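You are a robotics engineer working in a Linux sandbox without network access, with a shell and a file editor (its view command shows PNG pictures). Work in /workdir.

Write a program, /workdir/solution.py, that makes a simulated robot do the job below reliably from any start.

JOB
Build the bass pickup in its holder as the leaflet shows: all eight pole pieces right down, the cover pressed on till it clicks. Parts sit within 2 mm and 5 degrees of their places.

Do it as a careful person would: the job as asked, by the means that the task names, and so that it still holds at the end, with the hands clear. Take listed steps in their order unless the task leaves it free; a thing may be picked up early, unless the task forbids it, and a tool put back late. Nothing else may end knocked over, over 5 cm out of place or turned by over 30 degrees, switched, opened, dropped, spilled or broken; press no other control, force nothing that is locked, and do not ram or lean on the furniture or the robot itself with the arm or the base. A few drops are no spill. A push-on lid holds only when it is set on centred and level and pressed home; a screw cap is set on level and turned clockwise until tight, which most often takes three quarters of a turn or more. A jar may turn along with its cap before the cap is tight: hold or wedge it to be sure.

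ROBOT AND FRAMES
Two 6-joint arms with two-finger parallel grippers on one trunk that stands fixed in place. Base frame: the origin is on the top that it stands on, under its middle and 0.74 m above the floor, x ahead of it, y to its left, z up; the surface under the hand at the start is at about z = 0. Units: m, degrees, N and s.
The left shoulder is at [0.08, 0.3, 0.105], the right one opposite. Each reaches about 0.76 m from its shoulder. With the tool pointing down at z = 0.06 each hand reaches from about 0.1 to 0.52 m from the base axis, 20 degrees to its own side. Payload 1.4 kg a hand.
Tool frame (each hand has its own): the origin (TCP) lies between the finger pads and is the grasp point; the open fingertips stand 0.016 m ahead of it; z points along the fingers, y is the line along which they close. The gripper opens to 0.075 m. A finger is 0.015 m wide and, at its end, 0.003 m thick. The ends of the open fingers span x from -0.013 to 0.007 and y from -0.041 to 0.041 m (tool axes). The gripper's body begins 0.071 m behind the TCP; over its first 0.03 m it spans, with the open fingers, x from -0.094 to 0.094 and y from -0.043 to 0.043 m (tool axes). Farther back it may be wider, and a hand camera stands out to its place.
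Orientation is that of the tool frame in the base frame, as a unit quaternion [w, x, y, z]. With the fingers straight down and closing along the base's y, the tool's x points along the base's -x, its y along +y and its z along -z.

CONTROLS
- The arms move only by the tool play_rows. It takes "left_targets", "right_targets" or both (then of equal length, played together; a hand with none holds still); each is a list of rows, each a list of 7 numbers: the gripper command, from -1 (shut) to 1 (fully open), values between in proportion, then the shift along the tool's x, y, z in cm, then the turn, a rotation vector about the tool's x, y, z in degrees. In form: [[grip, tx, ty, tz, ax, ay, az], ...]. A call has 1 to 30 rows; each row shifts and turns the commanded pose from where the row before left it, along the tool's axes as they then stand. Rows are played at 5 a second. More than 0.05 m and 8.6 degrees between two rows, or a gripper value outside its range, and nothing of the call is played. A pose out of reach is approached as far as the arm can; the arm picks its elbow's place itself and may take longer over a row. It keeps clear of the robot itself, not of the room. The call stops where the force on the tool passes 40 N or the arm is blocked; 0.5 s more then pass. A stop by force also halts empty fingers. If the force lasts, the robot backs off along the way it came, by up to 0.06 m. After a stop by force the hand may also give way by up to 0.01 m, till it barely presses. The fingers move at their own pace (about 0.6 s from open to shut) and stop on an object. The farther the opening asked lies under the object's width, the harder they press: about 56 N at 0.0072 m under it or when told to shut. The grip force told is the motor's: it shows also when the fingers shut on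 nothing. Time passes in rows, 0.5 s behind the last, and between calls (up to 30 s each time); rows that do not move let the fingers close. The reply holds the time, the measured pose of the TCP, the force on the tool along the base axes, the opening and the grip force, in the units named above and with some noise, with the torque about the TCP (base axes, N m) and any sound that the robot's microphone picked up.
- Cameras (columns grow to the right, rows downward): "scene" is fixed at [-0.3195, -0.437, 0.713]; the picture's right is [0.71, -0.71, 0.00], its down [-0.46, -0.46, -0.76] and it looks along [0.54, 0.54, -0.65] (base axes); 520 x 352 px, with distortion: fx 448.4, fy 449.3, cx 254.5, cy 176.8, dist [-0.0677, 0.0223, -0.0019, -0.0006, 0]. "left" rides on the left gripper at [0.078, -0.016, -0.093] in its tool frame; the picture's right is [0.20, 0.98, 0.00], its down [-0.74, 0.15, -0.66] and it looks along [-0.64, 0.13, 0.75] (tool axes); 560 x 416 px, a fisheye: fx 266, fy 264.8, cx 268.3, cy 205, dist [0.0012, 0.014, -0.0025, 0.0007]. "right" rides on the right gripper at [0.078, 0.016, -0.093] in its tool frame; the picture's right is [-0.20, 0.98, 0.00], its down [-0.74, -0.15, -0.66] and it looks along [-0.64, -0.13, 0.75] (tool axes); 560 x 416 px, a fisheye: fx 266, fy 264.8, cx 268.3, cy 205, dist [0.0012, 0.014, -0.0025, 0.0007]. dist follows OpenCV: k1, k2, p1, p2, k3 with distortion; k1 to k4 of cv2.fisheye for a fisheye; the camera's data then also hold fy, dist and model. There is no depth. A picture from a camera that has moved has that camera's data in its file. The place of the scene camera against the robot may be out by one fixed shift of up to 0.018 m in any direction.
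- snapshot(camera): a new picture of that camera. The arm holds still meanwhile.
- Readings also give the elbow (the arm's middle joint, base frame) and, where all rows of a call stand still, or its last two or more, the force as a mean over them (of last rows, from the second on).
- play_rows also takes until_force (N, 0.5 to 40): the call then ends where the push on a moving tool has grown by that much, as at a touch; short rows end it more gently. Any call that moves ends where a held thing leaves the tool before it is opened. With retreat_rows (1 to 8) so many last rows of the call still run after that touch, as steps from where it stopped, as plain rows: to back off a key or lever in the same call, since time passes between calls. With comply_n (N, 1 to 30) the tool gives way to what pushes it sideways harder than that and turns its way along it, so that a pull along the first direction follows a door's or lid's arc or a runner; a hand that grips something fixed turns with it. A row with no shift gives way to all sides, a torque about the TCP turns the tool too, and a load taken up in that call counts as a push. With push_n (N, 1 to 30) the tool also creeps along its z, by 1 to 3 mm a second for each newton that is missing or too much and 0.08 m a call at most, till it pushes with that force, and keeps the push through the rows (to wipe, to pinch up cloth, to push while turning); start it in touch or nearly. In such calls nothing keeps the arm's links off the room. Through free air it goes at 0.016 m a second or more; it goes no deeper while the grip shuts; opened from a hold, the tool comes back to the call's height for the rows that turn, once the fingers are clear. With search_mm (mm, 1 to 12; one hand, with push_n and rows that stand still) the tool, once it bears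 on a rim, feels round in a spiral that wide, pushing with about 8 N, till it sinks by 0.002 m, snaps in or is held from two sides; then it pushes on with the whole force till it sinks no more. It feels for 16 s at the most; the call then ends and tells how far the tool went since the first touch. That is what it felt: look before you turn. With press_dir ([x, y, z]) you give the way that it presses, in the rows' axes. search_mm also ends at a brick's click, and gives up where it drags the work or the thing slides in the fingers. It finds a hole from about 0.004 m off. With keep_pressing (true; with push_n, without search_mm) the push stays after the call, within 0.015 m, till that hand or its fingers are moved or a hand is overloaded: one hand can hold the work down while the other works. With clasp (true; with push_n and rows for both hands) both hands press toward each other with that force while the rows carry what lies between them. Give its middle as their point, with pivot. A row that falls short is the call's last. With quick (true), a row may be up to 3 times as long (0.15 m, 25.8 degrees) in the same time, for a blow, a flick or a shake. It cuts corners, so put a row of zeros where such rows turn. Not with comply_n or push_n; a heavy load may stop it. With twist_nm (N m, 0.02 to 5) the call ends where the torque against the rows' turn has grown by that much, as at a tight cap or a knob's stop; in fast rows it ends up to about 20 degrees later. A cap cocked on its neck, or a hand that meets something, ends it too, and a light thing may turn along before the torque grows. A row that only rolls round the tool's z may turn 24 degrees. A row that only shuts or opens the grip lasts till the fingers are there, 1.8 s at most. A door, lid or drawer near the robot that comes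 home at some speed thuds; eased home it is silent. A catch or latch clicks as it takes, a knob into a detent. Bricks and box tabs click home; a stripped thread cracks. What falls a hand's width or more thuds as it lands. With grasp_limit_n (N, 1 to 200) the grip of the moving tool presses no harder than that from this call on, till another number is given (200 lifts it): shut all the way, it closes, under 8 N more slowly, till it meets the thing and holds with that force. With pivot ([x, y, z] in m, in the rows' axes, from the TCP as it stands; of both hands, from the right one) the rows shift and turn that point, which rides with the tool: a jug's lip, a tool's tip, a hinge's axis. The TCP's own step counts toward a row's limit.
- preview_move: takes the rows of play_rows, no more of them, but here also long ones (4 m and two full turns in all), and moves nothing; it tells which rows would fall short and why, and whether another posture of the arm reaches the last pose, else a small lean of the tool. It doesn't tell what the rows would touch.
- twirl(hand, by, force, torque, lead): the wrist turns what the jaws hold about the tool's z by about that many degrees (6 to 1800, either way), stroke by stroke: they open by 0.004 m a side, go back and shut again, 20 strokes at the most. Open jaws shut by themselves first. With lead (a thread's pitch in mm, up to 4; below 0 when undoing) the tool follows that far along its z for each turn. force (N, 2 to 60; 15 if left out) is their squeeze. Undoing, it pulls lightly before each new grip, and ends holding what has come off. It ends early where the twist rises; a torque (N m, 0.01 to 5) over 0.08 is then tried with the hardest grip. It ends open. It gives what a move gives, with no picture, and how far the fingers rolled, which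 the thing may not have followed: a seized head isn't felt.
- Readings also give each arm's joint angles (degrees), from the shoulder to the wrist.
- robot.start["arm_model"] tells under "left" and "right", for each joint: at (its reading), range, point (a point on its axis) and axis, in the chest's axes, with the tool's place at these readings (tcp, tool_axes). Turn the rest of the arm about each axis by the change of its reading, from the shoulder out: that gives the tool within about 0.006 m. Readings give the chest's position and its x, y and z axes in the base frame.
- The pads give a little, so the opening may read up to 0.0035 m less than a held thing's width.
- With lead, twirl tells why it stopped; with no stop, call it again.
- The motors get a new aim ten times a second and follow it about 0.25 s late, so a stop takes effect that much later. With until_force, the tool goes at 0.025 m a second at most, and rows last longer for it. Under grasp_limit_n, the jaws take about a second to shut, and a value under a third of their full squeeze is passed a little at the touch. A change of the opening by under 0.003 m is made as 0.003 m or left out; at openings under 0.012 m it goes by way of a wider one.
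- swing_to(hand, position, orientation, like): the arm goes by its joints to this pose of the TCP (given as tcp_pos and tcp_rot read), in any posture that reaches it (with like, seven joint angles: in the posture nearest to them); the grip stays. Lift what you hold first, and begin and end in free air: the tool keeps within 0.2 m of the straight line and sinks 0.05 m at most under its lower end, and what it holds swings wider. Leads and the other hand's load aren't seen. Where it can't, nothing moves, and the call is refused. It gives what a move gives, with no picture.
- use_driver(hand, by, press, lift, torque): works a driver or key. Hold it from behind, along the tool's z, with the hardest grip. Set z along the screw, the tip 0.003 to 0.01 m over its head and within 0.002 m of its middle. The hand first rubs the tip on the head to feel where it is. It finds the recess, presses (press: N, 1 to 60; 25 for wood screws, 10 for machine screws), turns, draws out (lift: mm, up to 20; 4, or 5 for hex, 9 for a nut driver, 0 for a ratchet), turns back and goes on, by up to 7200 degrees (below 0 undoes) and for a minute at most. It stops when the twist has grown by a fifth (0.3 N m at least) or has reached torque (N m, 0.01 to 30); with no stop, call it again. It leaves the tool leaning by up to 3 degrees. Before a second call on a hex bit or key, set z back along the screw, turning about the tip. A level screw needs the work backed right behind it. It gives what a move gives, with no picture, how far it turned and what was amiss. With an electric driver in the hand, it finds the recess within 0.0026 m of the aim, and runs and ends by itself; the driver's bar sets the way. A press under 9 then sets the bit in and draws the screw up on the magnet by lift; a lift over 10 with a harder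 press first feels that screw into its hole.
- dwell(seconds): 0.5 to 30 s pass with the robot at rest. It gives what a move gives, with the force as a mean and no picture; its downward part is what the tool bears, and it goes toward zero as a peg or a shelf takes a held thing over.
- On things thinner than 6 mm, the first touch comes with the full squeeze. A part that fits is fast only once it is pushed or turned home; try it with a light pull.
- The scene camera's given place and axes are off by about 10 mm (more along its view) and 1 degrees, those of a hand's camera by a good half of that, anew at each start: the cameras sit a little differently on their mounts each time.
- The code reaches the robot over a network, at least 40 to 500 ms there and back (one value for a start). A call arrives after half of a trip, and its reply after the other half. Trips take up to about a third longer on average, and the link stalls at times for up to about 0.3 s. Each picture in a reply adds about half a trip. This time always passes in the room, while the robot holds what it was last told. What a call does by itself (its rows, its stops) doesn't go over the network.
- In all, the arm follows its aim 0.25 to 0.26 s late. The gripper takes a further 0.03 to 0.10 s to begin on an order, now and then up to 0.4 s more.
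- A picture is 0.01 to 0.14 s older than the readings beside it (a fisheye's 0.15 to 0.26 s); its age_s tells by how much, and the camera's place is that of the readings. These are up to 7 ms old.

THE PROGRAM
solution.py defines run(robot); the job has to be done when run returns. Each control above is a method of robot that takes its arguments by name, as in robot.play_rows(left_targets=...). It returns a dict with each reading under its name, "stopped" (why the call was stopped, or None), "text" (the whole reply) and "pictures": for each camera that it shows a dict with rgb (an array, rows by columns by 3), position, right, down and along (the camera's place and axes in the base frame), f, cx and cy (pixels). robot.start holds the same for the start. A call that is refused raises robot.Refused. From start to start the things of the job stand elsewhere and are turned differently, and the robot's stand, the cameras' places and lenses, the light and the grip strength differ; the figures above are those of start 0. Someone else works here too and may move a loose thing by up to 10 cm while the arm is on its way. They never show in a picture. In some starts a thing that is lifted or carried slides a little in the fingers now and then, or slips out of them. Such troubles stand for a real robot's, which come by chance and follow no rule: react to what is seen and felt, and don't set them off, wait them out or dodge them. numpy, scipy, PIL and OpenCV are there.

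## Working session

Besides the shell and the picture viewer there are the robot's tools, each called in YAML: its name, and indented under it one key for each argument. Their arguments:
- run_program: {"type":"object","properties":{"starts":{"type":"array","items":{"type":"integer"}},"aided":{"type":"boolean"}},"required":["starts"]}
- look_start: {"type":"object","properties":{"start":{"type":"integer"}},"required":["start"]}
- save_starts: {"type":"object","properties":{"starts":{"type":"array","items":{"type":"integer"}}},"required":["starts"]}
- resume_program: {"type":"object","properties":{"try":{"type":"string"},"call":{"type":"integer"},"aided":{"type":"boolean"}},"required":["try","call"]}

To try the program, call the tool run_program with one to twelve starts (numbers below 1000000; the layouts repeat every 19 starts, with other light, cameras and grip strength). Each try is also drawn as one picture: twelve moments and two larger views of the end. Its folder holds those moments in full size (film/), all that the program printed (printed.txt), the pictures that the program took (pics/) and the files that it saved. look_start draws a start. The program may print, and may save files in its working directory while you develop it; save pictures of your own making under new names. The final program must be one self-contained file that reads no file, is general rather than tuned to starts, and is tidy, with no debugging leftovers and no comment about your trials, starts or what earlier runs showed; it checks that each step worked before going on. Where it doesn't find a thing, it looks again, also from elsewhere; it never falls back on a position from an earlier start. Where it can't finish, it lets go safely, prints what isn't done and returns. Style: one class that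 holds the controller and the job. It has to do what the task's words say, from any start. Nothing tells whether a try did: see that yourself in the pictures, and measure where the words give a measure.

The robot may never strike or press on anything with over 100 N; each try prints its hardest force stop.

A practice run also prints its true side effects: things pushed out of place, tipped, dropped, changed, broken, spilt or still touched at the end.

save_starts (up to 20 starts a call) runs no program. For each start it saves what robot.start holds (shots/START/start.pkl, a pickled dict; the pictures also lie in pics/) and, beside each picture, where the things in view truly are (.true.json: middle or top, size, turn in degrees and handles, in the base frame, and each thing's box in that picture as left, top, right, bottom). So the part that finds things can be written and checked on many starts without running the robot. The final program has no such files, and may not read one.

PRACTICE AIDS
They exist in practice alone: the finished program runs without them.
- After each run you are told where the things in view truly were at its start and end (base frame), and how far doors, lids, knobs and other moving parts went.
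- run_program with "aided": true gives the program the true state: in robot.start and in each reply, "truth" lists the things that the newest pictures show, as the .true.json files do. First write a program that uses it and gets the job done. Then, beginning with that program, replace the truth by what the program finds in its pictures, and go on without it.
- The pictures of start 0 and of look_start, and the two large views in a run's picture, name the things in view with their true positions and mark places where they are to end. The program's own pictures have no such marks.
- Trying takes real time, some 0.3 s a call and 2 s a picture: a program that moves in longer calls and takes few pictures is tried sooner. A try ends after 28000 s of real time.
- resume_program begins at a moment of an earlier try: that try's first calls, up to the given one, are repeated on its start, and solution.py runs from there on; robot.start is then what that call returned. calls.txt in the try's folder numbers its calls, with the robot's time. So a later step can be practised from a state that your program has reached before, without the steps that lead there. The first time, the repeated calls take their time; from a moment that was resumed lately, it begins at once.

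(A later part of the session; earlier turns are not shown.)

```bash
cd /workdir && wc -l src/*.py && cat src/a_head.py
```

```text
  484 src/a_head.py
  453 src/b_see.py
  294 src/c_move.py
  290 src/d_job.py
 1521 total
"""Builds the bass pickup in its holder: baseplate, two coils, eight pole pieces, cover.

The arms are soft and their readings are off, so everything is steered by the hand cameras.
One Kalman filter holds the arms' errors, the cameras' mounts and the pose of every thing; it
is fed by fitting each thing's edges to the pictures.  Lengths are in metres and angles in
radians unless they are written with MM or DEG.  A thing's frame lies in the middle of its
foot, with x along its long side.
"""
from itertools import combinations
from types import SimpleNamespace as Record

import cv2
import numpy as np
from scipy.ndimage import gaussian_filter1d
from scipy.spatial.transform import Rotation

MM, DEG = 0.001, np.pi / 180
QUADRANTS = np.array([(1, 1), (-1, 1), (1, -1), (-1, -1)])


# ---------------------------------------------------------------- rigid motions

def turn(axis, angle):
    """Rotation matrix about the x (0), y (1) or z (2) axis."""
    i, j = (axis + 1) % 3, (axis + 2) % 3
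    matrix = np.eye(3)
    matrix[i, i] = matrix[j, j] = np.cos(angle)
    matrix[j, i] = np.sin(angle)
    matrix[i, j] = -matrix[j, i]
    return matrix


def frame(position=(0, 0, 0), axes=np.eye(3)):
    pose = np.eye(4)
    pose[:3, :3], pose[:3, 3] = axes, position
    return pose


def level(x, y, z, yaw):
    return frame((x, y, z), turn(2, yaw))


def inverse(pose):
    return frame(-pose[:3, :3].T @ pose[:3, 3], pose[:3, :3].T)


def moved(pose, points):
    return points @ pose[:3, :3].T + pose[:3, 3]


def from_twist(twist):
    return frame(twist[:3], cv2.Rodrigues(np.array(twist[3:], float))[0])


def to_twist(pose):
    return np.r_[pose[:3, 3], Rotation.from_matrix(pose[:3, :3]).as_rotvec()]


def yaw_of(pose):
    return np.arctan2(pose[1, 0], pose[0, 0])


def raised(pose, height):
    return frame((0, 0, height)) @ pose


def spread(shift, angle):
    """Standard deviations of a twist, given in millimetres and degrees."""
    return np.r_[np.ones(3) * shift * MM, np.ones(3) * angle * DEG]


# ---------------------------------------------------------------- the arms

DOWN = np.diag([-1.0, 1.0, -1.0])
UPPER_ARM, FOREARM, WRIST = 0.264, np.array([0.245, 0, 0.06]), 0.074
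HAND = np.array([0.044, 0, 0.1663])
JOINT_LOW = np.array([-148, -88, -88, -178, -88, -118]) * DEG
JOINT_HIGH = np.array([148, 118, 85, -2, 88, 118]) * DEG
FRICTION = np.array([[0.5, 1.12, 0.95, 1.25, 0.9, 0.78],        # how far a joint trails its command, forward
                     [0.5, 1.55, 1.2, 1.25, 0.9, 0.78]]) * DEG   # and backward
HOLD = np.array([0.3, 0.2, 0.2, 0.4, 0.4, 0.4]) * DEG            # a lead that takes up the play and moves nothing
SCATTER = np.array([0.09, 0.15, 0.2, 0.12, 0.1, 0.1]) * DEG      # how finely a joint can be set
BACKLASH = np.array([0.21, 0.05, 0.03, 0.15, 0.11, 0.11]) * DEG
STIFFNESS = np.array([80.0, 80.0, 80.0, 10.0, 10.0, 10.0])       # N m per radian
SHOULDER = np.eye(6)[1]
RUN_UP, SHOULDER_STEP = 0.65 * DEG, 1.3 * DEG      # a shorter step may not break a joint loose
ROW_UNITS = spread(10, 1)
FULL_OPENING, TRAVEL_HEIGHT, HOVER = 0.075, 0.095, 0.0055

# An arm's part of the filter's state: errors of its joints, of its stand, its hand and its camera.
OFFSET, PLAY, SAG, DRIFT, FOOT, PALM, MOUNT = (np.arange(6) + 6 * k for k in range(7))
DRIFT_SIZE = np.array([0.05, 0.05, 0.05, 0.07, 0.07, 0.06]) * DEG
ARM_MEAN = np.r_[np.zeros(6), BACKLASH, np.array([0, -0.1, -0.42, -0.3, -0.3, 0]) * DEG, np.zeros(6),
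                 spread(0, (0, -1, 0)), spread((-1.6, 0, -1), 0), np.zeros(6)]
ARM_SPREAD = np.r_[np.array([0.4, 0.3, 0.3, 2.2, 1.5, 2.2]) * DEG, np.full(6, 0.05 * DEG),
                   np.array([0, 0.04, 0.1, 0.3, 0.5, 0]) * DEG, DRIFT_SIZE,
                   spread(40, (0.2, 0.25, 0.1)), spread((0.6, 0.6, 1.0), 0.2), spread((5, 4, 6), 0.5)]


def forward(base, joints):
    axes = turn(2, joints[0])
    position = base + axes[:, 0] * 0.02
    for angle, link in zip(joints[1:4], ((0, 0, UPPER_ARM), FOREARM, (0, 0, -WRIST))):
        axes = axes @ turn(1, angle)
        position = position + axes @ link
    axes = axes @ turn(0, joints[4]) @ turn(2, joints[5]) @ DOWN
    return frame(position + axes @ HAND, axes)


def backward(base, pose):
    """Joint angles for a tool pose; None if it is out of reach."""
    wrist = pose[:3, 3] - pose[:3, :3] @ HAND - base
    swing = np.arctan2(wrist[1], wrist[0])
    axes = turn(2, -swing) @ pose[:3, :3] @ DOWN
    pitch = np.arctan2(axes[0, 2], axes[2, 2])
    out = np.hypot(wrist[0], wrist[1]) - 0.02 + WRIST * np.sin(pitch)
    up = wrist[2] + WRIST * np.cos(pitch)
    fore = np.linalg.norm(FOREARM)
    cosine = (out ** 2 + up ** 2 - UPPER_ARM ** 2 - fore ** 2) / (2 * UPPER_ARM * fore)
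    if abs(cosine) > 1:
        return None
    bend = np.arccos(cosine)
    shoulder = np.arctan2(out, up) - np.arctan2(fore * np.sin(bend), UPPER_ARM + fore * cosine)
    elbow = bend - np.arctan2(FOREARM[0], FOREARM[2])
    return np.array([swing, shoulder, elbow, pitch - shoulder - elbow,
                     -np.arcsin(axes[1, 2]), np.arctan2(axes[1, 0], axes[1, 1])])


def jacobian(base, joints):
    """Shift and turn of the tool, in base axes, per radian of each joint."""
    pose = forward(base, joints)
    columns = []
    for step in np.eye(6) * 1e-6:
        other = forward(base, joints + step)
        spin = other[:3, :3] @ pose[:3, :3].T
        columns.append(np.r_[other[:3, 3] - pose[:3, 3], spin[2, 1], spin[0, 2], spin[1, 0]])
    return np.array(columns).T * 1e6


def gravity_load(base, joints):
    """Rough measure of the weight that each joint bears."""
    motion = jacobian(base, joints)
    hand = forward(base, joints)[:3, :3] @ (-0.044, 0, -0.13)
    load = motion[2] + np.cross(hand, (0, 0, 1)) @ motion[3:]
    load[1] -= 0.2 * np.sin(joints[1])
    return 10 * load


def joint_margin(joints):
    return -np.pi if joints is None else min((joints - JOINT_LOW).min(), (JOINT_HIGH - joints).min())


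def hand_pose(position, yaw=0.0, lean=0.0):
    """Tool pointing down, facing along yaw, its fingers leaning forward by lean."""
    return frame(position, turn(2, yaw) @ turn(1, -lean) @ DOWN)


# ---------------------------------------------------------------- edge models
# A model is a table of edge samples.  Each has a point, a tangent, an outward direction, the
# side from which it is seen (1 from outside, -1 from inside, 0 always) and colour weights
# under which the inside is the brighter (all zero: any change of colour will do), and a weight.

POINT, TANGENT, OUTWARD, SIDE, COLOUR, WEIGHT = slice(0, 3), slice(3, 6), slice(6, 9), 9, slice(10, 13), 13
WARM, BRIGHT, ANY = np.array([1.0, 0, -1.0]), np.array([0.4, 0.45, 0.15]), np.zeros(3)
YELLOW, CREAM = np.array([0.5, 0.5, -1.0]), np.array([0.55, 0.45, 0])
DARK, BROWN, LIT = np.array([-0.1, -0.3, -0.6]), np.array([0.3, 0, -1.0]), np.array([0.2, 0.2, 0.8])


def samples(points, tangents, outward, side, colour):
    table = np.ones((len(points), 14))
    table[:, POINT], table[:, TANGENT], table[:, OUTWARD] = np.array(points) * MM, tangents, outward
    table[:, SIDE], table[:, COLOUR] = side, colour
    return table


def flat_edges(points, outward, z, side, colour):
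    """Level edges, given for one quadrant and mirrored into all four."""
    points = (QUADRANTS[:, None] * points).reshape(-1, 2)
    outward = (QUADRANTS[:, None] * outward).reshape(-1, 2)
    outward = np.c_[outward, np.zeros(len(points))]
    return samples(np.c_[points, np.full(len(points), z)], np.cross((0, 0, 1), outward), outward, side, colour)


def straight(start, end, z, count, side, colour):
    along = np.subtract(end, start) / np.linalg.norm(np.subtract(end, start))
    points = np.linspace(start + 1.2 * along, end - 1.2 * along, count)
    return flat_edges(points, np.tile((along[1], -along[0]), (count, 1)), z, side, colour)


def arc(centre, radius, z, count, side, colour, sweep=360):
    angles = (np.arange(count) + 0.5) * sweep * DEG / count
    outward = np.c_[np.cos(angles), np.sin(angles)]
    return flat_edges(centre + radius * outward, outward, z, side, colour)


def outline(a, b, radius, z, side, colour):
    """A rounded rectangle of half sizes a and b."""
    parts = [straight((a - radius, b), (0, b), z, round((a - radius) / 3.5), side, colour)]
    if b - radius > 4:
        parts.append(straight((a, 0), (a, b - radius), z, round((b - radius) / 3), side, colour))
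    if radius:
        parts.append(arc((a - radius, b - radius), radius, z, round(radius / 1.7), side, colour, 90))
    return np.vstack(parts)


def doubtful(edges):
    edges[:, WEIGHT] = 0.05
    return edges


def board_edges(a, b, height):
    return np.vstack([outline(a, b, 0, height, -1, WARM), outline(a, b, 0, height, 1, LIT), outline(a, b, 0, 0, 1, BROWN)])


def nest_edges(z_notch, z_rim, side):
    return np.vstack([straight((27.9, 21), (0, 21), z_notch, 8, side, -WARM),
                      straight((27.9, 27.9), (27.9, 21), z_notch, 3, side, -WARM),
                      straight((53.55, 30.9), (27.9, 30.9), z_rim, 8, side, -WARM),
                      straight((53.55, 0), (53.55, 30.9), z_rim, 10, side, -WARM)])


def post_edges(eye, x, y, radius, heights, colour):
    """The two flanks of an upright round post, as they are seen from eye."""
    flank = np.cross((0, 0, 1), eye / MM - (x, y, 0))
    flank /= np.linalg.norm(flank) + 1e-12
    return np.vstack([samples([(x, y, z) + radius * outward for z in heights], (0, 0, 1), outward, 0, colour)
                      for outward in (flank, -flank)])


FINGER_OUTER = np.array([(7, 2.95, 16), (7.2, 7.7, -11.5), (7.4, 22.8, -48)])
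FINGER_INNER = np.array([(7, 0, 16), (-4.5, 0, 16), (-20.4, 0.13, -2.4), (-40.3, 1.7, -23.7), (-56.6, 2.75, -41.8)])


def finger_edges(opening):
    """Outline of both fingers in the tool frame; the inner edges show only when they are wide apart."""
    runs = [(*FINGER_OUTER[:2], 8, (0, 1, 0)), (*FINGER_OUTER[1:], 12, (0, 1, 0)),
            (FINGER_INNER[0], FINGER_OUTER[0], 1, (0, 0, 1))]
    if opening > 0.045:
        runs += [(*FINGER_INNER[k:k + 2], count, (0, -1, 0)) for k, count in enumerate((2, 6, 6, 5))]
    table = []
    for start, end, count, outward in runs:
        share = (np.arange(count) + 1) / (count + 1)
        points = start + np.outer(share, end - start) + (0, opening / 2 / MM, 0)
        for mirror in np.array([(1, 1, 1), (1, -1, 1)]):
            table.append(samples(points * mirror, (end - start) * mirror / np.linalg.norm(end - start),
                                 outward * mirror, 0, DARK))
    return np.vstack(table)


def box(a, b, z0, z1, x0=None):
    return np.array([(-a if x0 is None else x0, -b, z0), (a, b, z1)]) * MM


def kind(count, size, rests, edges, colour, boxes=(), posts=()):
    """count: how many there are; size: half length, half width, height; rests: heights it is found at."""
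    return Record(count=count, size=np.array(size) * MM, rests=np.array(rests) * MM, colour=colour,
                  edges=np.vstack(edges), boxes=list(boxes), posts=posts)


KINDS = {
    "holder": kind(1, (84.3, 49.5, 12), [0], [
        board_edges(84.3, 49.5, 12),
        nest_edges(12, 12, 1), nest_edges(21.9, 25.35, -1), arc((72.7, 37.9), 4.15, 12.3, 10, 0, -WARM)], "wood",
        [box(53.55, 21, 12, 21.9), box(53.55, 30.9, 12, 24.4, 27.9), box(-27.9, 30.9, 12, 24.4, -53.55)]),
    "block": kind(1, (72.5, 39.8, 11), [0], [
        board_edges(72.5, 39.8, 11),
        *[arc((x, 22), 5.4, 11, 8, 0, (-1, 0, 0.5)) for x in (18, 54)]], "wood"),
    "coil": kind(2, (44.85, 11.05, 14), [0], [
        outline(44.85, 11.05, 9.15, 14, -1, CREAM), outline(44.85, 11.05, 9.15, 13.5, 1, CREAM),
        *[arc((x, 0), 4.92, 14, 8, 0, -BRIGHT, 180) for x in (9.5, 28.5)],
        arc((40.45, 0), 1.7, 14, 3, 0, -BRIGHT, 180)], "cream"),
    "cover": kind(1, (48.6, 26.65, 18), [0], [
        outline(48.2, 26.25, 4.9, 18, -1, DARK), outline(48.6, 26.65, 5.3, 0, 1, DARK),
        *[arc((x, 12), 5.37, 18.1, 10, 0, ANY) for x in (9.5, 28.5)]], "black"),
    "plate": kind(1, (48.85, 26.55, 2.6), [18, 0], [
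        outline(48.85, 26.55, 4.9, 2.6, -1, YELLOW), *[doubtful(outline(48.85, 26.55, 4.9, z, 1, YELLOW)) for z in (0, 2.6)]], "brass",
        posts=[(x, y, 1.3, (3.5, 5, 6.5, 8), -BRIGHT) for x, y in QUADRANTS * (40.45, 12)]),
    "pole": kind(8, (4.75, 4.75, 21), [0], [arc((0, 0), 4.7, 20.4, 4, 0, ANY, 90), arc((0, 0), 4.7, 0.9, 3, 1, ANY, 90)], "steel",
                 posts=[(0, 0, 4.75, np.linspace(1.5, 19.5, 9), ANY)]),
}
BLOCK_HOLES = np.array([(x, y, 4) for x in (-54, -18, 18, 54) for y in (-22, 22)]) * MM
POLE_RANGE = 0.3      # beyond this a pole is too small to be told
LEAFLET_LENGTH, LEAFLET_HEIGHT, LEAFLET_LEAN = 0.42, 0.27, 20 * DEG
GROUND = np.dstack([*np.mgrid[0.3:0.72:0.004, -0.56:0.56:0.004], np.zeros((105, 280))])      # where the leaflet may stand


# ---------------------------------------------------------------- gripping and keeping clear

def handling(grip_line, entry, caught, depth, turns, miss, tilt, yaw):
    """grip_line: height of the fingertips over the part's foot; entry: height over its seat at which it first
    touches; caught: how far it is in, from there, when it cannot miss any more; depth: how far the hand leads it
    in; turns: in how many ways it fits; then the misses that will do."""
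    return Record(grip_line=grip_line * MM, entry=entry * MM, caught=caught * MM, depth=depth * MM,
                  turns=np.arange(turns) * 2 * np.pi / turns, tolerance=spread(miss, (tilt, tilt, yaw)))


HANDLING = {"plate": handling(-4, 3.5, 2.3, 3.5, 2, 0.6, 1.2, 0.7), "coil": handling(10.5, 7.4, 1.8, 3, 2, 0.45, 1.2, 0.55),
            "pole": handling(12.5, 14, 3, 11, 24, 0.5, 1.5, 25), "cover": handling(8, 14.1, 5, 11, 2, 0.6, 1.2, 0.7)}
LEANS = np.array([5, 10, 0, 15, -5, 20, -10, 25, -16, 30, -22, 35, -28, -34]) * DEG
PINCH = np.array([0, 0, 0.012])      # the point between the pads that a part is held at
NEST_FLOOR, ROW, PITCH = 0.0219, 0.012, 0.019
# The robot's own mast and the stands of its arms: each has a place, heights and the radii there.
COLUMNS = [((0, 0), (0.065, 0.075, 0.125, 0.135), (0.05, 0.035, 0.035, 0.02)),
           *[((0.06, y), (0.125, 0.15, 0.17), (0.075, 0.055, 0)) for y in (0.3, -0.3)]]
REST_SIZE = np.array([0.06, 0.02, 0.018])

# Views of the left hand, mirrored for the right one: x, y, z, yaw and lean in degrees, and perhaps an opening.
SURVEY = [(0.33, 0.29, 0.12, 0, 0, 0.075), (0.24, 0.25, 0.14, -90, 0, 0.04), (0.17, 0.10, 0.12, -100, 0), (0.32, 0.06, 0.12, -45, 10)]
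MORE_VIEWS = [(0.38, 0.17, 0.11, -20, 10), (0.38, 0.38, 0.11, 30, 10), (0.24, 0.43, 0.12, 60, 0), (0.26, 0.16, 0.11, 10, 0),
              (0.25, 0.02, 0.11, -110, 5), (0.35, 0.22, 0.11, -110, 0)]


def grip_pose(line, lean):
    """The tool's pose in the frame of a part, with its fingertips at the height line."""
    tips = 0.004 * np.cos(lean) + max(0.007 * np.sin(lean), -0.0045 * np.sin(lean))
    return hand_pose((0, 0, line + tips), 0, lean) @ frame(-PINCH)


def hand_points(side, opening):
    """Points on the fingers, the gripper's body, its camera and the wrist, in the tool frame."""
    points = [(x, y, z) for x in np.linspace(-94, 20, 6) for y in (-44, -20, 0, 20, 44) for z in (-69, -105)]
    points += [(x, y - 16 * side, z) for x in (45, 70, 94) for y in (-16, 0, 16) for z in (-76, -115)]
    points += [(45 * np.cos(a) - 44, 45 * np.sin(a), z) for a in np.arange(8) * 45 * DEG for z in (-150, -200, -250)]
    for z in (16, 12, 8, 3, -3, -10, -18, -28, -40, -55):
        far = np.interp(-z, -FINGER_INNER[1:, 2], FINGER_INNER[1:, 0])
        thick = np.interp(-z, -FINGER_OUTER[:, 2], FINGER_OUTER[:, 1])
        points += [(x, mirror * (opening / 2 / MM + y), z) for x in np.linspace(far, 7, 3 + round(-far / 7))
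                   for y in (0, thick) for mirror in (1, -1)]
    return np.array(points) * MM


def body_points(name):
    a, b, height = KINDS[name].size
    return np.array([(x, y, z) for x in np.linspace(-a, a, 2 + round(a / 0.006))
                     for y in np.linspace(-b, b, 2 + round(b / 0.006)) for z in (0, height)])


def robot_distance(points):
    return min((np.linalg.norm(points[:, :2] - place, axis=1) - np.interp(points[:, 2], heights, radii)).min()
               for place, heights, radii in COLUMNS)


def box_distance(points, bounds):
    beyond = np.maximum(bounds[0] - points, points - bounds[1])
    return (np.linalg.norm(beyond.clip(0), axis=1) + beyond.max(1).clip(None, 0)).min()


# ---------------------------------------------------------------- pictures

def project(lens, points):
    """Pixels of points given in a fisheye camera's frame."""
    off_axis = np.hypot(points[..., 0], points[..., 1]) + 1e-12
    angle = np.arctan2(off_axis, points[..., 2])
    scale = angle * np.polyval([*lens["dist"][::-1], 1], angle * angle) / off_axis
    return np.stack([lens["f"] * scale * points[..., 0] + lens["cx"],
                     lens["fy"] * scale * points[..., 1] + lens["cy"]], -1)


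def camera_pose(picture):
    left, _, right = np.linalg.svd(np.array([picture["right"], picture["down"], picture["along"]]).T)
    return frame(picture["position"], left @ right)


def pick_pixels(image, pixels, mode=cv2.INTER_LINEAR):
    pixels = pixels.astype(np.float32)
    return cv2.remap(image, pixels[..., 0], pixels[..., 1], mode)


def hidden(points, eye, bounds, slack=0.0004):
    """Which points a box hides from the eye."""
    rays = eye - points + 1e-12
    near, far = (bounds[0] + slack - points) / rays, (bounds[1] - slack - points) / rays
    return np.maximum(np.minimum(near, far).max(1), 0) < np.minimum(np.maximum(near, far).min(1), 1)


def edge_pixels(lens, pose, edges):
    """Pixel, tangent and outward normal of each edge sample."""
    points = edges[:, POINT]
    pixels = project(lens, moved(pose, points))
    along = project(lens, moved(pose, points + 1e-4 * edges[:, TANGENT])) - pixels
    outward = project(lens, moved(pose, points + 1e-4 * edges[:, OUTWARD])) - pixels
    along /= np.linalg.norm(along, axis=1, keepdims=True) + 1e-12
    normals = along[:, ::-1] * (1, -1)
    return pixels, along, normals * np.where((normals * outward).sum(1) < 0, -1, 1)[:, None]


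def edge_motion(lens, pose, points, normals):
    """Pixels that each sample moves along its normal per unit of a twist of its thing."""
    pixels = project(lens, moved(pose, points))
    shift = np.stack([((project(lens, moved(pose, points + step)) - pixels) * normals).sum(1)
                      for step in np.eye(3) * 1e-6], 1) * 1e6
    return np.c_[shift, np.cross(points, shift)]


def find_edges(shot, pose, edges, reach):
    """The likeliest edge within reach pixels of each sample: its pixel, normal and strength."""
    pixels, along, normals = edge_pixels(shot.lens, pose, edges)
    steps = np.arange(-reach - 3, reach + 3.01, 0.5)
    scan = pixels[:, None] + steps[:, None] * normals[:, None]
    profile = sum(pick_pixels(shot.light, scan + k * along[:, None], cv2.INTER_CUBIC) for k in (-0.8, 0, 0.8)) / 3
    change = -2 * gaussian_filter1d(profile, 1.6, axis=1, order=1)
    weights = edges[:, None, COLOUR]
    slope = np.where(weights.any(2), (change * weights).sum(2), np.linalg.norm(change, axis=2) / np.sqrt(3))
    peaks = np.zeros(slope.shape, bool)
    peaks[:, 6:-6] = (slope[:, 6:-6] >= slope[:, 5:-7]) & (slope[:, 6:-6] > slope[:, 7:-5])
    merit = np.where(peaks, slope * np.exp(-0.5 * (steps / (1.1 * reach)) ** 2), 0)
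    rows, best = np.arange(len(edges)), merit.argmax(1).clip(1)
    before, top, after = (slope[rows, best + k] for k in (-1, 0, 1))
    offset = steps[best] + (0.25 * (before - after) / np.minimum(before - 2 * top + after, -1e-9)).clip(-0.5, 0.5)
    brightness = profile[rows, best].mean(1) + 1
    strength = np.where(merit[rows, best] > 0, top / (0.7 + 0.02 * brightness), 0)
    return pixels + offset[:, None] * normals, normals, strength, np.tanh(4 * change[rows, best].mean(1) / brightness)


def fit_edges(shot, pose, edges, prior):
    """Fits a model to a picture, starting from pose with the covariance prior.

    A seventh unknown lets the bright side of all edges swell.  Gives the pose in the camera's
    frame, the edges' information matrix and remaining pull there, and the share of the samples
    that found their edge."""
    points, weights = edges[:, POINT], edges[:, WEIGHT]
    motion = edge_motion(shot.lens, pose, points, edge_pixels(shot.lens, pose, edges)[2])
    doubt = np.sqrt(np.percentile(((motion @ prior) * motion).sum(1), 80))
    stiffness, guess = np.diag([0.0] * 6 + [0.25 ** -2]), np.zeros(7)
    stiffness[:6, :6] = np.linalg.inv(prior)
    for reach in [r for r in (12, 8, 5) if r < 4 * doubt] + [3, 2, 1.5]:
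        current = pose @ from_twist(guess[:6])
        found, normals, strength, swell = find_edges(shot, current, edges, reach)
        trust = ramp(strength, 0.75, 2.25)
        motion = np.c_[edge_motion(shot.lens, current, points, normals), swell]
        for scale in max(reach / 4, 0.4) * np.array([2.5, 1.5, 1, 1, 1]):
            pixels = project(shot.lens, moved(pose @ from_twist(guess[:6]), points))
            miss = ((found - pixels) * normals).sum(1) - swell * guess[6]
            weighted = motion.T * weights * trust / (scale ** 2 + miss ** 2) * min(1, 60 / weights.sum())
            information, pull = weighted @ motion, weighted @ miss
            step = np.linalg.solve(information + stiffness, pull - stiffness @ guess)
            guess = guess + step
    pull = pull - information @ step
    coupling = information[:6, 6] / (information[6, 6] + stiffness[6, 6])
    return Record(pose=pose @ from_twist(guess[:6]), information=information[:6, :6] - np.outer(coupling, information[6, :6]),
                  pull=pull[:6], found=(abs(miss) < 0.7) * trust, match=np.average((abs(miss) < 0.7) * trust, weights=weights), edges=edges,
                  swell=guess[6])


def ends_found(fit, length):
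    """For each end of a long thing: 1 if its edge was found, -1 if it was not, 0 if it is out of view."""
    ends = [fit.found[sign * fit.edges[:, 0] > length - 0.003] for sign in (1, -1)]
    return np.array([0 if len(end) < 4 else 1 if end.mean() > 0.3 else -1 for end in ends])


def ramp(values, start, end):
    return np.clip((values - start) / (end - start), 0, 1)


def colour_map(tint, colour):
    """How much each pixel looks like a material; tint is the log colour against the table's."""
    warmth, lightness = tint[..., 0] - tint[..., 2], tint.mean(-1)
    wood = ramp(warmth, 0.6, 0.95)
    cream = ramp(tint[..., 0], 0.25, 0.5) * ramp(warmth, 0.15, 0.35) * ramp(lightness, -0.05, 0.15)
    return {"wood": wood, "cream": cream, "brass": np.maximum(wood, cream),
            "black": ramp(lightness, -0.35, -0.7)}[colour]


def footprint_kernel(name, yaw, cell):
    """Template that answers to a thing's top in a map of its colour."""
    a, b, _ = KINDS[name].size
    grid = np.arange(-round((np.hypot(a, b) + 0.014) / cell), round((np.hypot(a, b) + 0.014) / cell) + 1) * cell
    along = abs(grid[:, None] * np.cos(yaw) + grid * np.sin(yaw))
    across = abs(grid * np.cos(yaw) - grid[:, None] * np.sin(yaw))
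    outside = np.maximum(along - a, across - b)
    inside, around = outside < 0, (outside > 0.002) & (outside < 0.013)
    if name == "holder":
        nest = (along < 0.05) & (across < 0.022)
        inside &= (along > 0.056) | (across > 0.033)
        return (inside / inside.sum() - 0.5 * around / around.sum() - 0.5 * nest / nest.sum()).astype(np.float32)
    return (inside / inside.sum() - around / around.sum()).astype(np.float32)


def disc_contrast(image, cell):
    """How far a pole's top stands out from nearly all that lies around it."""
    smooth = cv2.GaussianBlur(image, (0, 0), 0.0014 / cell)
    around = [np.roll(smooth, np.round(0.008 / cell * np.array([np.cos(a), np.sin(a)])).astype(int), (0, 1))
              for a in np.arange(12) * 30 * DEG]
    return smooth - np.sort(around, axis=0)[-3], np.median(around, axis=0)
```

```bash
cd /workdir && cat src/c_move.py
```

```text
    # ------------------------------------------------------------ moving

    def readings_for(self, arm, pose):
        """The joint readings at which the tool truly has this pose; None if it is out of reach."""
        palm = from_twist(self.state[arm.slots[PALM]])
        joints = backward(arm.base, inverse(self.foot(arm, self.state)) @ pose @ inverse(palm))
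        return None if joints is None else joints - self.joint_error(arm, self.state, np.zeros(6), arm.load)

    def tool_at(self, arm, joints):
        """Where the tool would truly be at other readings."""
        joints = joints + self.joint_error(arm, self.state, arm.flank, arm.load)
        return self.foot(arm, self.state) @ forward(arm.base, joints) @ from_twist(self.state[arm.slots[PALM]])

    def swing(self, arm, joints):
        """Sets the commanded pose outright; the rows are reckoned from it."""
        pose = forward(arm.base, joints)
        position, rotation = pose[:3, 3].round(4), Rotation.from_matrix(pose[:3, :3]).as_quat().round(4)
        reply = self.robot.swing_to(hand=arm.name, position=position.tolist(), orientation=np.roll(rotation, 1).tolist())
        arm.command, arm.aim = joints.copy(), frame(position, Rotation.from_quat(rotation).as_matrix())
        self.read(reply)

    def play(self, arm, commands, rest=0, **options):
        """Leads the joints' commands through the given ones, then rests for some rows."""
        rows = []
        for command in commands:
            whole = to_twist(inverse(arm.aim) @ forward(arm.base, command))
            count = 1 + int(max(np.linalg.norm(whole[:3]) / 0.04, np.linalg.norm(whole[3:]) / (7.5 * DEG),
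                                abs(command - arm.command).max() / (9 * DEG)))
            for joints in np.linspace(arm.command, command, count + 1)[1:]:
                # The robot takes two decimals of a row; what is cut off goes into the next one.
                rows.append((to_twist(inverse(arm.aim) @ forward(arm.base, joints)) / ROW_UNITS).round(2))
                arm.aim = arm.aim @ from_twist(rows[-1] * ROW_UNITS)
            arm.command = command.copy()
        rows = [[float(arm.grip), *row.tolist()] for row in rows + [np.zeros(6)] * rest]
        for first in range(0, len(rows), 30):
            reply = self.robot.play_rows(**{arm.name + "_targets": rows[first:first + 30]}, **options)
            self.read(reply)
            self.heard += reply["text"]
            dbg('played', self, arm, reply)
            cut_short = reply["stopped"] or "short" in reply["text"]
            if cut_short:
                self.regain(arm)
            if arm.held and not self.has_hold(arm, arm.held):
                self.lose(arm.held)
                raise InterruptedError("a part slipped out of the fingers")
            if cut_short:
                raise InterruptedError("a move was cut short")

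    def regain(self, arm):
        """After a move that was cut short the commanded pose is unknown; backs off till it can be set anew."""
        for _ in range(4):
            try:
                return self.swing(arm, arm.joints)
            except self.robot.Refused:
                pose = forward(arm.base, arm.joints)
                away = np.r_[pose[:2, 3] / np.linalg.norm(pose[:2, 3]), 1] @ pose[:3, :3]
                self.read(self.robot.play_rows(**{arm.name + "_targets": [[float(arm.grip), *away.tolist(), 0, 0, 0]]}))
        raise RuntimeError(f"the {arm.name} arm is stuck")

    def has_hold(self, arm, thing):
        return -0.004 < arm.opening - 2 * thing.kind.size[1] < 0.002

    @staticmethod
    def trail(arm, direction, joints=None):
        """How far the commands have to lead joints that move in these directions; the shoulder's friction grows with its load."""
        load = arm.load if joints is None else gravity_load(arm.base, joints)
        return np.where(direction < 0, -arm.friction[1], arm.friction[0]) * np.where(SHOULDER, 0.45 + 0.15 * abs(load), 1)

    @staticmethod
    def holding(arm):
        """Commands that keep the joints where they are."""
        return arm.joints + np.where(arm.flank < 0, -HOLD, HOLD)

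    def land(self, arm, commands, target, direction):
        """Plays commands, lets the joints come to rest, takes the strain off and learns how far they trailed."""
        flank = np.where(commands[-1] < target, -1, 1)
        self.play(arm, [*commands, commands[-1], commands[-1], target + HOLD * flank])
        lag = ((target - arm.joints) * direction).clip(-0.3 * DEG, 0.3 * DEG)
        arm.friction += 0.35 * lag * np.array([direction > 0, direction < 0])
        arm.friction = arm.friction.clip(0.6 * FRICTION, 1.5 * FRICTION)

    def glide(self, arm, path):
        """Follows a path of joint readings and slows down at its end."""
        path = np.array([arm.joints, *path])
        way = np.r_[0, np.cumsum(abs(np.diff(path, axis=0)).max(1) + 1e-9)]
        slow = way[-1] - np.array([4.5, 2.2, 0.9, 0.3, 0]) * DEG
        marks = np.r_[way[1:][way[1:] < slow[0] - DEG], slow[slow > 0]]
        path = np.array([np.interp(np.r_[0, marks], way, angles) for angles in path.T]).T
        lead, commands = arm.command - arm.joints, []
        for last, joints in zip(path, path[1:]):
            lead = np.where(abs(joints - last) > 0.02 * DEG, self.trail(arm, joints - last, joints), lead)
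            if not commands:
                commands.append(last + 0.8 * lead)
            commands.append(joints + lead)
        ending = path[-1] - path[-5:][0]
        self.land(arm, commands, path[-1], np.sign(lead) * (ending * np.sign(lead) > 0.8 * DEG))

    def go_to(self, arm, joints):
        """A short, nearly straight move that ends with the shoulder going down."""
        count = 1 + int(np.linalg.norm(forward(arm.base, joints)[:3, 3] - forward(arm.base, arm.joints)[:3, 3]) / 0.012)
        path = np.linspace(arm.joints, joints, count + 1)[1:]
        if joints[1] - arm.joints[1] < SHOULDER_STEP:
            path = np.vstack([path, joints])
            path[:-1, 1] = min(joints[1], arm.joints[1]) - SHOULDER_STEP
        self.glide(arm, path)

    def set_grip(self, arm, opening, **options):
        arm.grip = np.clip(2 * opening / FULL_OPENING - 1, -1, 1)
        self.play(arm, [], 1, **options)

    def lifted(self, arm, joints, height):
        """The posture with the tool at least that high; the hand leans outward where it has to."""
        pose = forward(arm.base, joints)
        if pose[2, 3] >= height:
            return joints
        for lean in np.arange(0, 40, 2) * DEG:
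            tip = turn(2, joints[0]) @ turn(1, -lean) @ turn(2, -joints[0])
            higher = backward(arm.base, frame((*pose[:2, 3], height), tip @ pose[:3, :3]))
            if joint_margin(higher) > min(3.5 * DEG, joint_margin(joints) - DEG):
                return higher
        return joints

    def above(self, arm, pose, height):
        return self.lifted(arm, self.readings_for(arm, pose), pose[2, 3] + height)

    def upright_path(self, arm, joints, height):
        """From a posture straight up to a height."""
        start = forward(arm.base, joints)[2, 3]
        return [self.lifted(arm, joints, z) for z in np.linspace(start, max(start, height), 2 + int(max(0, height - start) / 0.02))]

    def level_path(self, arm, stations):
        path = []
        for a, b in zip(stations, stations[1:]):
            count = 1 + int(max(abs(b - a).max() / (7 * DEG), abs(b - a)[:3].max() / (5 * DEG)))
            path += [self.lifted(arm, joints, TRAVEL_HEIGHT) for joints in np.linspace(a, b, count + 1)[1:]]
        return path

    def travel(self, arm, goal):
        """Takes an arm to the readings goal, after the other one has made way."""
        other = self.arms[arm.side > 0]
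        if not other.parked:
            self.park(other)
        arm.parked = False
        self.cross(arm, goal)

    def cross(self, arm, goal):
        """Up, across and down, drawing the arm in where the way is not clear."""
        up, down = self.upright_path(arm, arm.joints, TRAVEL_HEIGHT), self.upright_path(arm, goal, TRAVEL_HEIGHT)[::-1]
        points, best = self.arm_points(arm, arm.opening, arm.held), (-np.inf,)
        for radius in (None, 0.32, 0.24):
            stations = [up[-1], down[0]]
            if radius:
                drawn_in = backward(arm.base, hand_pose(arm.base + (radius, 0, 0), 0, 10 * DEG))
                stations[1:1] = [np.r_[joints[0], drawn_in[1:5], joints[5]] for joints in stations]
            path = self.level_path(arm, stations)
            room = min([self.room(moved(self.tool_at(arm, joints), points), [arm.held]) for joints in path[:-1]], default=1)
            if room > best[0]:
                best = room, path
            if room > 0.012:
                break
        dbg('cross', self, arm, best[0], radius)
        self.glide(arm, up[1:] + best[1] + down[1:])

    def park(self, arm):
        self.cross(arm, backward(arm.base, hand_pose((0.24, 0.41 * arm.side, 0.125), 30 * DEG * arm.side)))
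        arm.parked = True

    def arm_points(self, arm, opening, held=None):
        points = hand_points(arm.side, opening)
        return np.vstack([points, moved(self.own_pose(held), body_points(held.name))]) if held else points

    def room(self, points, spared=()):
        """Least distance of some points from the robot, the leaflet and the things."""
        gaps = [robot_distance(points) - 0.003]
        if self.rest is not None:
            gaps.append(box_distance(moved(inverse(self.rest), points), np.array([REST_SIZE * (-1, -1, 0), REST_SIZE])))
        if self.leaflet:
            pose, half = self.leaflet
            sheet = np.array([(0, -half, 0), (0.2, half, LEAFLET_HEIGHT / np.cos(LEAFLET_LEAN))])
            gaps.append(box_distance(moved(inverse(pose @ frame(axes=turn(1, LEAFLET_LEAN))), points), sheet) - 0.005)
        low = points[points[:, 2] < 0.075]
        for thing in self.things if len(low) else ():
            if not thing.arm and not any(thing is other for other in spared):
                local = moved(inverse(self.own_pose(thing)), low)
                a, b, height = thing.kind.size
                if thing.name == "pole":
                    local = np.c_[np.hypot(local[:, 0], local[:, 1]), np.zeros(len(low)), local[:, 2]]
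                gaps += [box_distance(local, bounds) for bounds in [np.array([(-a, -b, 0), (a, b, height)]), *thing.kind.boxes]]
        return min(gaps)

    # ------------------------------------------------------------ fine moves
    # A joint jumps as it breaks loose, so small corrections are made with a run-up, by the few
    # joints that serve best.  The last millimetres downward are left to the shoulder alone.

    def over(self, arm, goal, gap):
        """Readings from which the shoulder, going down by gap, brings the tool to goal."""
        joints = self.readings_for(arm, goal)
        if joint_margin(joints) < DEG:
            raise InterruptedError("a place is out of reach")
        return joints - SHOULDER * gap / np.linalg.norm(goal[:2, 3] - arm.base[:2] - 0.02 * turn(2, joints[0])[:2, 0])

    def height_over(self, arm, goal, point):
        return moved(self.tool(arm), point)[2] - moved(goal, point)[2]

    def on_arrival(self, arm, goal, point):
        """Readings at which the shoulder has brought a point of the tool to its height, and the miss there."""
        joints = arm.joints.copy()
        for _ in range(3):
            pose = self.tool_at(arm, joints)
            miss = np.r_[moved(goal, point) - moved(pose, point), to_twist(goal @ inverse(pose))[3:]]
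            motion = jacobian(arm.base, joints)
            motion[:3] += np.cross(motion[3:].T, pose[:3, :3] @ point).T
            joints[1] += miss[2] / motion[2, 1]
        return joints, miss, motion

    def settle(self, arm, goal, point, tolerance, gap):
        """Lines the tool up at least gap over goal, till point and turn miss by about tolerance; gives the first miss."""
        misses = []
        for attempt in range(7):
            if self.height_over(arm, goal, point) < gap:
                self.rise(arm, gap + 0.003 - self.height_over(arm, goal, point))
            _, miss, motion = self.on_arrival(arm, goal, point)
            dbg('settle', self, arm, attempt, miss, self.height_over(arm, goal, point))
            miss, motion = miss / tolerance, motion / tolerance[:, None]
            misses.append(np.linalg.norm(miss))
            if misses[-1] < 1 + 0.1 * attempt or attempt == 6:
                return misses[0]
            options = []
            free = [0, 2, 3, 4, 5] if arm.flank[2] > 0 or misses[-1] > 6 else [0, 3, 4, 5]
            for chosen in (list(some) for count in range(1, 6) for some in combinations(free, count)):
                step = np.zeros(6)
                step[chosen + [1]] = np.linalg.lstsq(motion[:, chosen + [1]], miss, rcond=None)[0]
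                step[1] = 0
                scatter = np.sum((motion[[0, 1, 3, 4, 5]][:, chosen] * SCATTER[chosen]) ** 2)
                left = miss - motion @ step
                options.append((np.sum(np.delete(left - motion[:, 1] * left[2] / motion[2, 1], 2) ** 2) + scatter, step))
            self.nudge(arm, min(options, key=lambda option: option[0])[1])

    def nudge(self, arm, step):
        """Turns some joints by a small step, arriving on the flank that they are on."""
        moving, target, hold, flank = step != 0, arm.joints + step, self.holding(arm), np.where(arm.flank < 0, -1, 1)
        back, start = moving & (step * flank < 0.7 * RUN_UP), target - RUN_UP * flank
        commands = [np.where(back, start + self.trail(arm, -flank), hold)] * 2 if back.any() else []
        commands += [np.where(moving, np.where(back, start, arm.joints) + 0.5 * self.trail(arm, flank), hold),
                     np.where(moving, target + self.trail(arm, flank), hold)]
        self.land(arm, commands, target, flank * moving)
        dbg('nudge', self, arm, step, target, flank)

    def shoulder_path(self, arm, angle):
        """Commands that take the shoulder alone to an angle."""
        lead = self.trail(arm, SHOULDER * (angle - arm.joints[1]))[1]
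        count = 2 + int(abs(angle - arm.joints[1]) / ((0.7 if lead > 0 else 1.3) * DEG))
        return [np.where(SHOULDER, command, self.holding(arm)) for command in np.linspace(arm.joints[1] + 0.8 * lead, angle + lead, count)]

    def turn_shoulder(self, arm, angle):
        target = np.where(SHOULDER, angle, arm.joints)
        self.land(arm, self.shoulder_path(arm, angle), target, np.sign(target - arm.joints))

    def lower(self, arm, goal, point, tolerance):
        """Goes down to goal by the shoulder; tells whether it got there."""
        beyond = 0
        for attempt in range(5):
            if attempt:
                self.rise(arm, 0)
            self.turn_shoulder(arm, self.on_arrival(arm, raised(goal, -beyond), point)[0][1])
            height = self.height_over(arm, goal, point)
            dbg('say', '     lower', height * 1000)
            if abs(height) < tolerance + 0.0002 * attempt:
                return True
            if height > 0.0035 and attempt:
                break
            beyond += 0.4 * np.clip(height, -0.002, 0.002)
        return False

    def touch(self, arm, goal, point):
        """Goes down by the shoulder till the tool bears lightly at goal."""
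        self.play(arm, self.shoulder_path(arm, self.on_arrival(arm, raised(goal, -0.003), point)[0][1]), 1)

    def rise(self, arm, height):
        self.turn_shoulder(arm, arm.joints[1] - max(SHOULDER_STEP, -height / jacobian(arm.base, arm.joints)[2, 1]))

    def press(self, arm, point, force, travel=0.0):
        """Pushes straight down through a point of the tool, by leading each joint as far as its load asks."""
        motion = jacobian(arm.base, arm.joints)
        motion[:3] += np.cross(motion[3:].T, forward(arm.base, arm.joints)[:3, :3] @ point).T
        descent = np.linalg.solve(motion, (0, 0, -1.0, 0, 0, 0))
        start = arm.joints + 0.8 * self.trail(arm, descent) * abs(np.tanh(descent / 0.5))
        end = start + descent * travel - motion[2] * force / STIFFNESS
        self.play(arm, np.linspace(start, end, 2 + int(force / 4 + travel / 0.004)), 2)

    def ease(self, arm):
        """Takes the push off."""
        self.play(arm, np.linspace(arm.command, self.holding(arm), 3)[1:])
```

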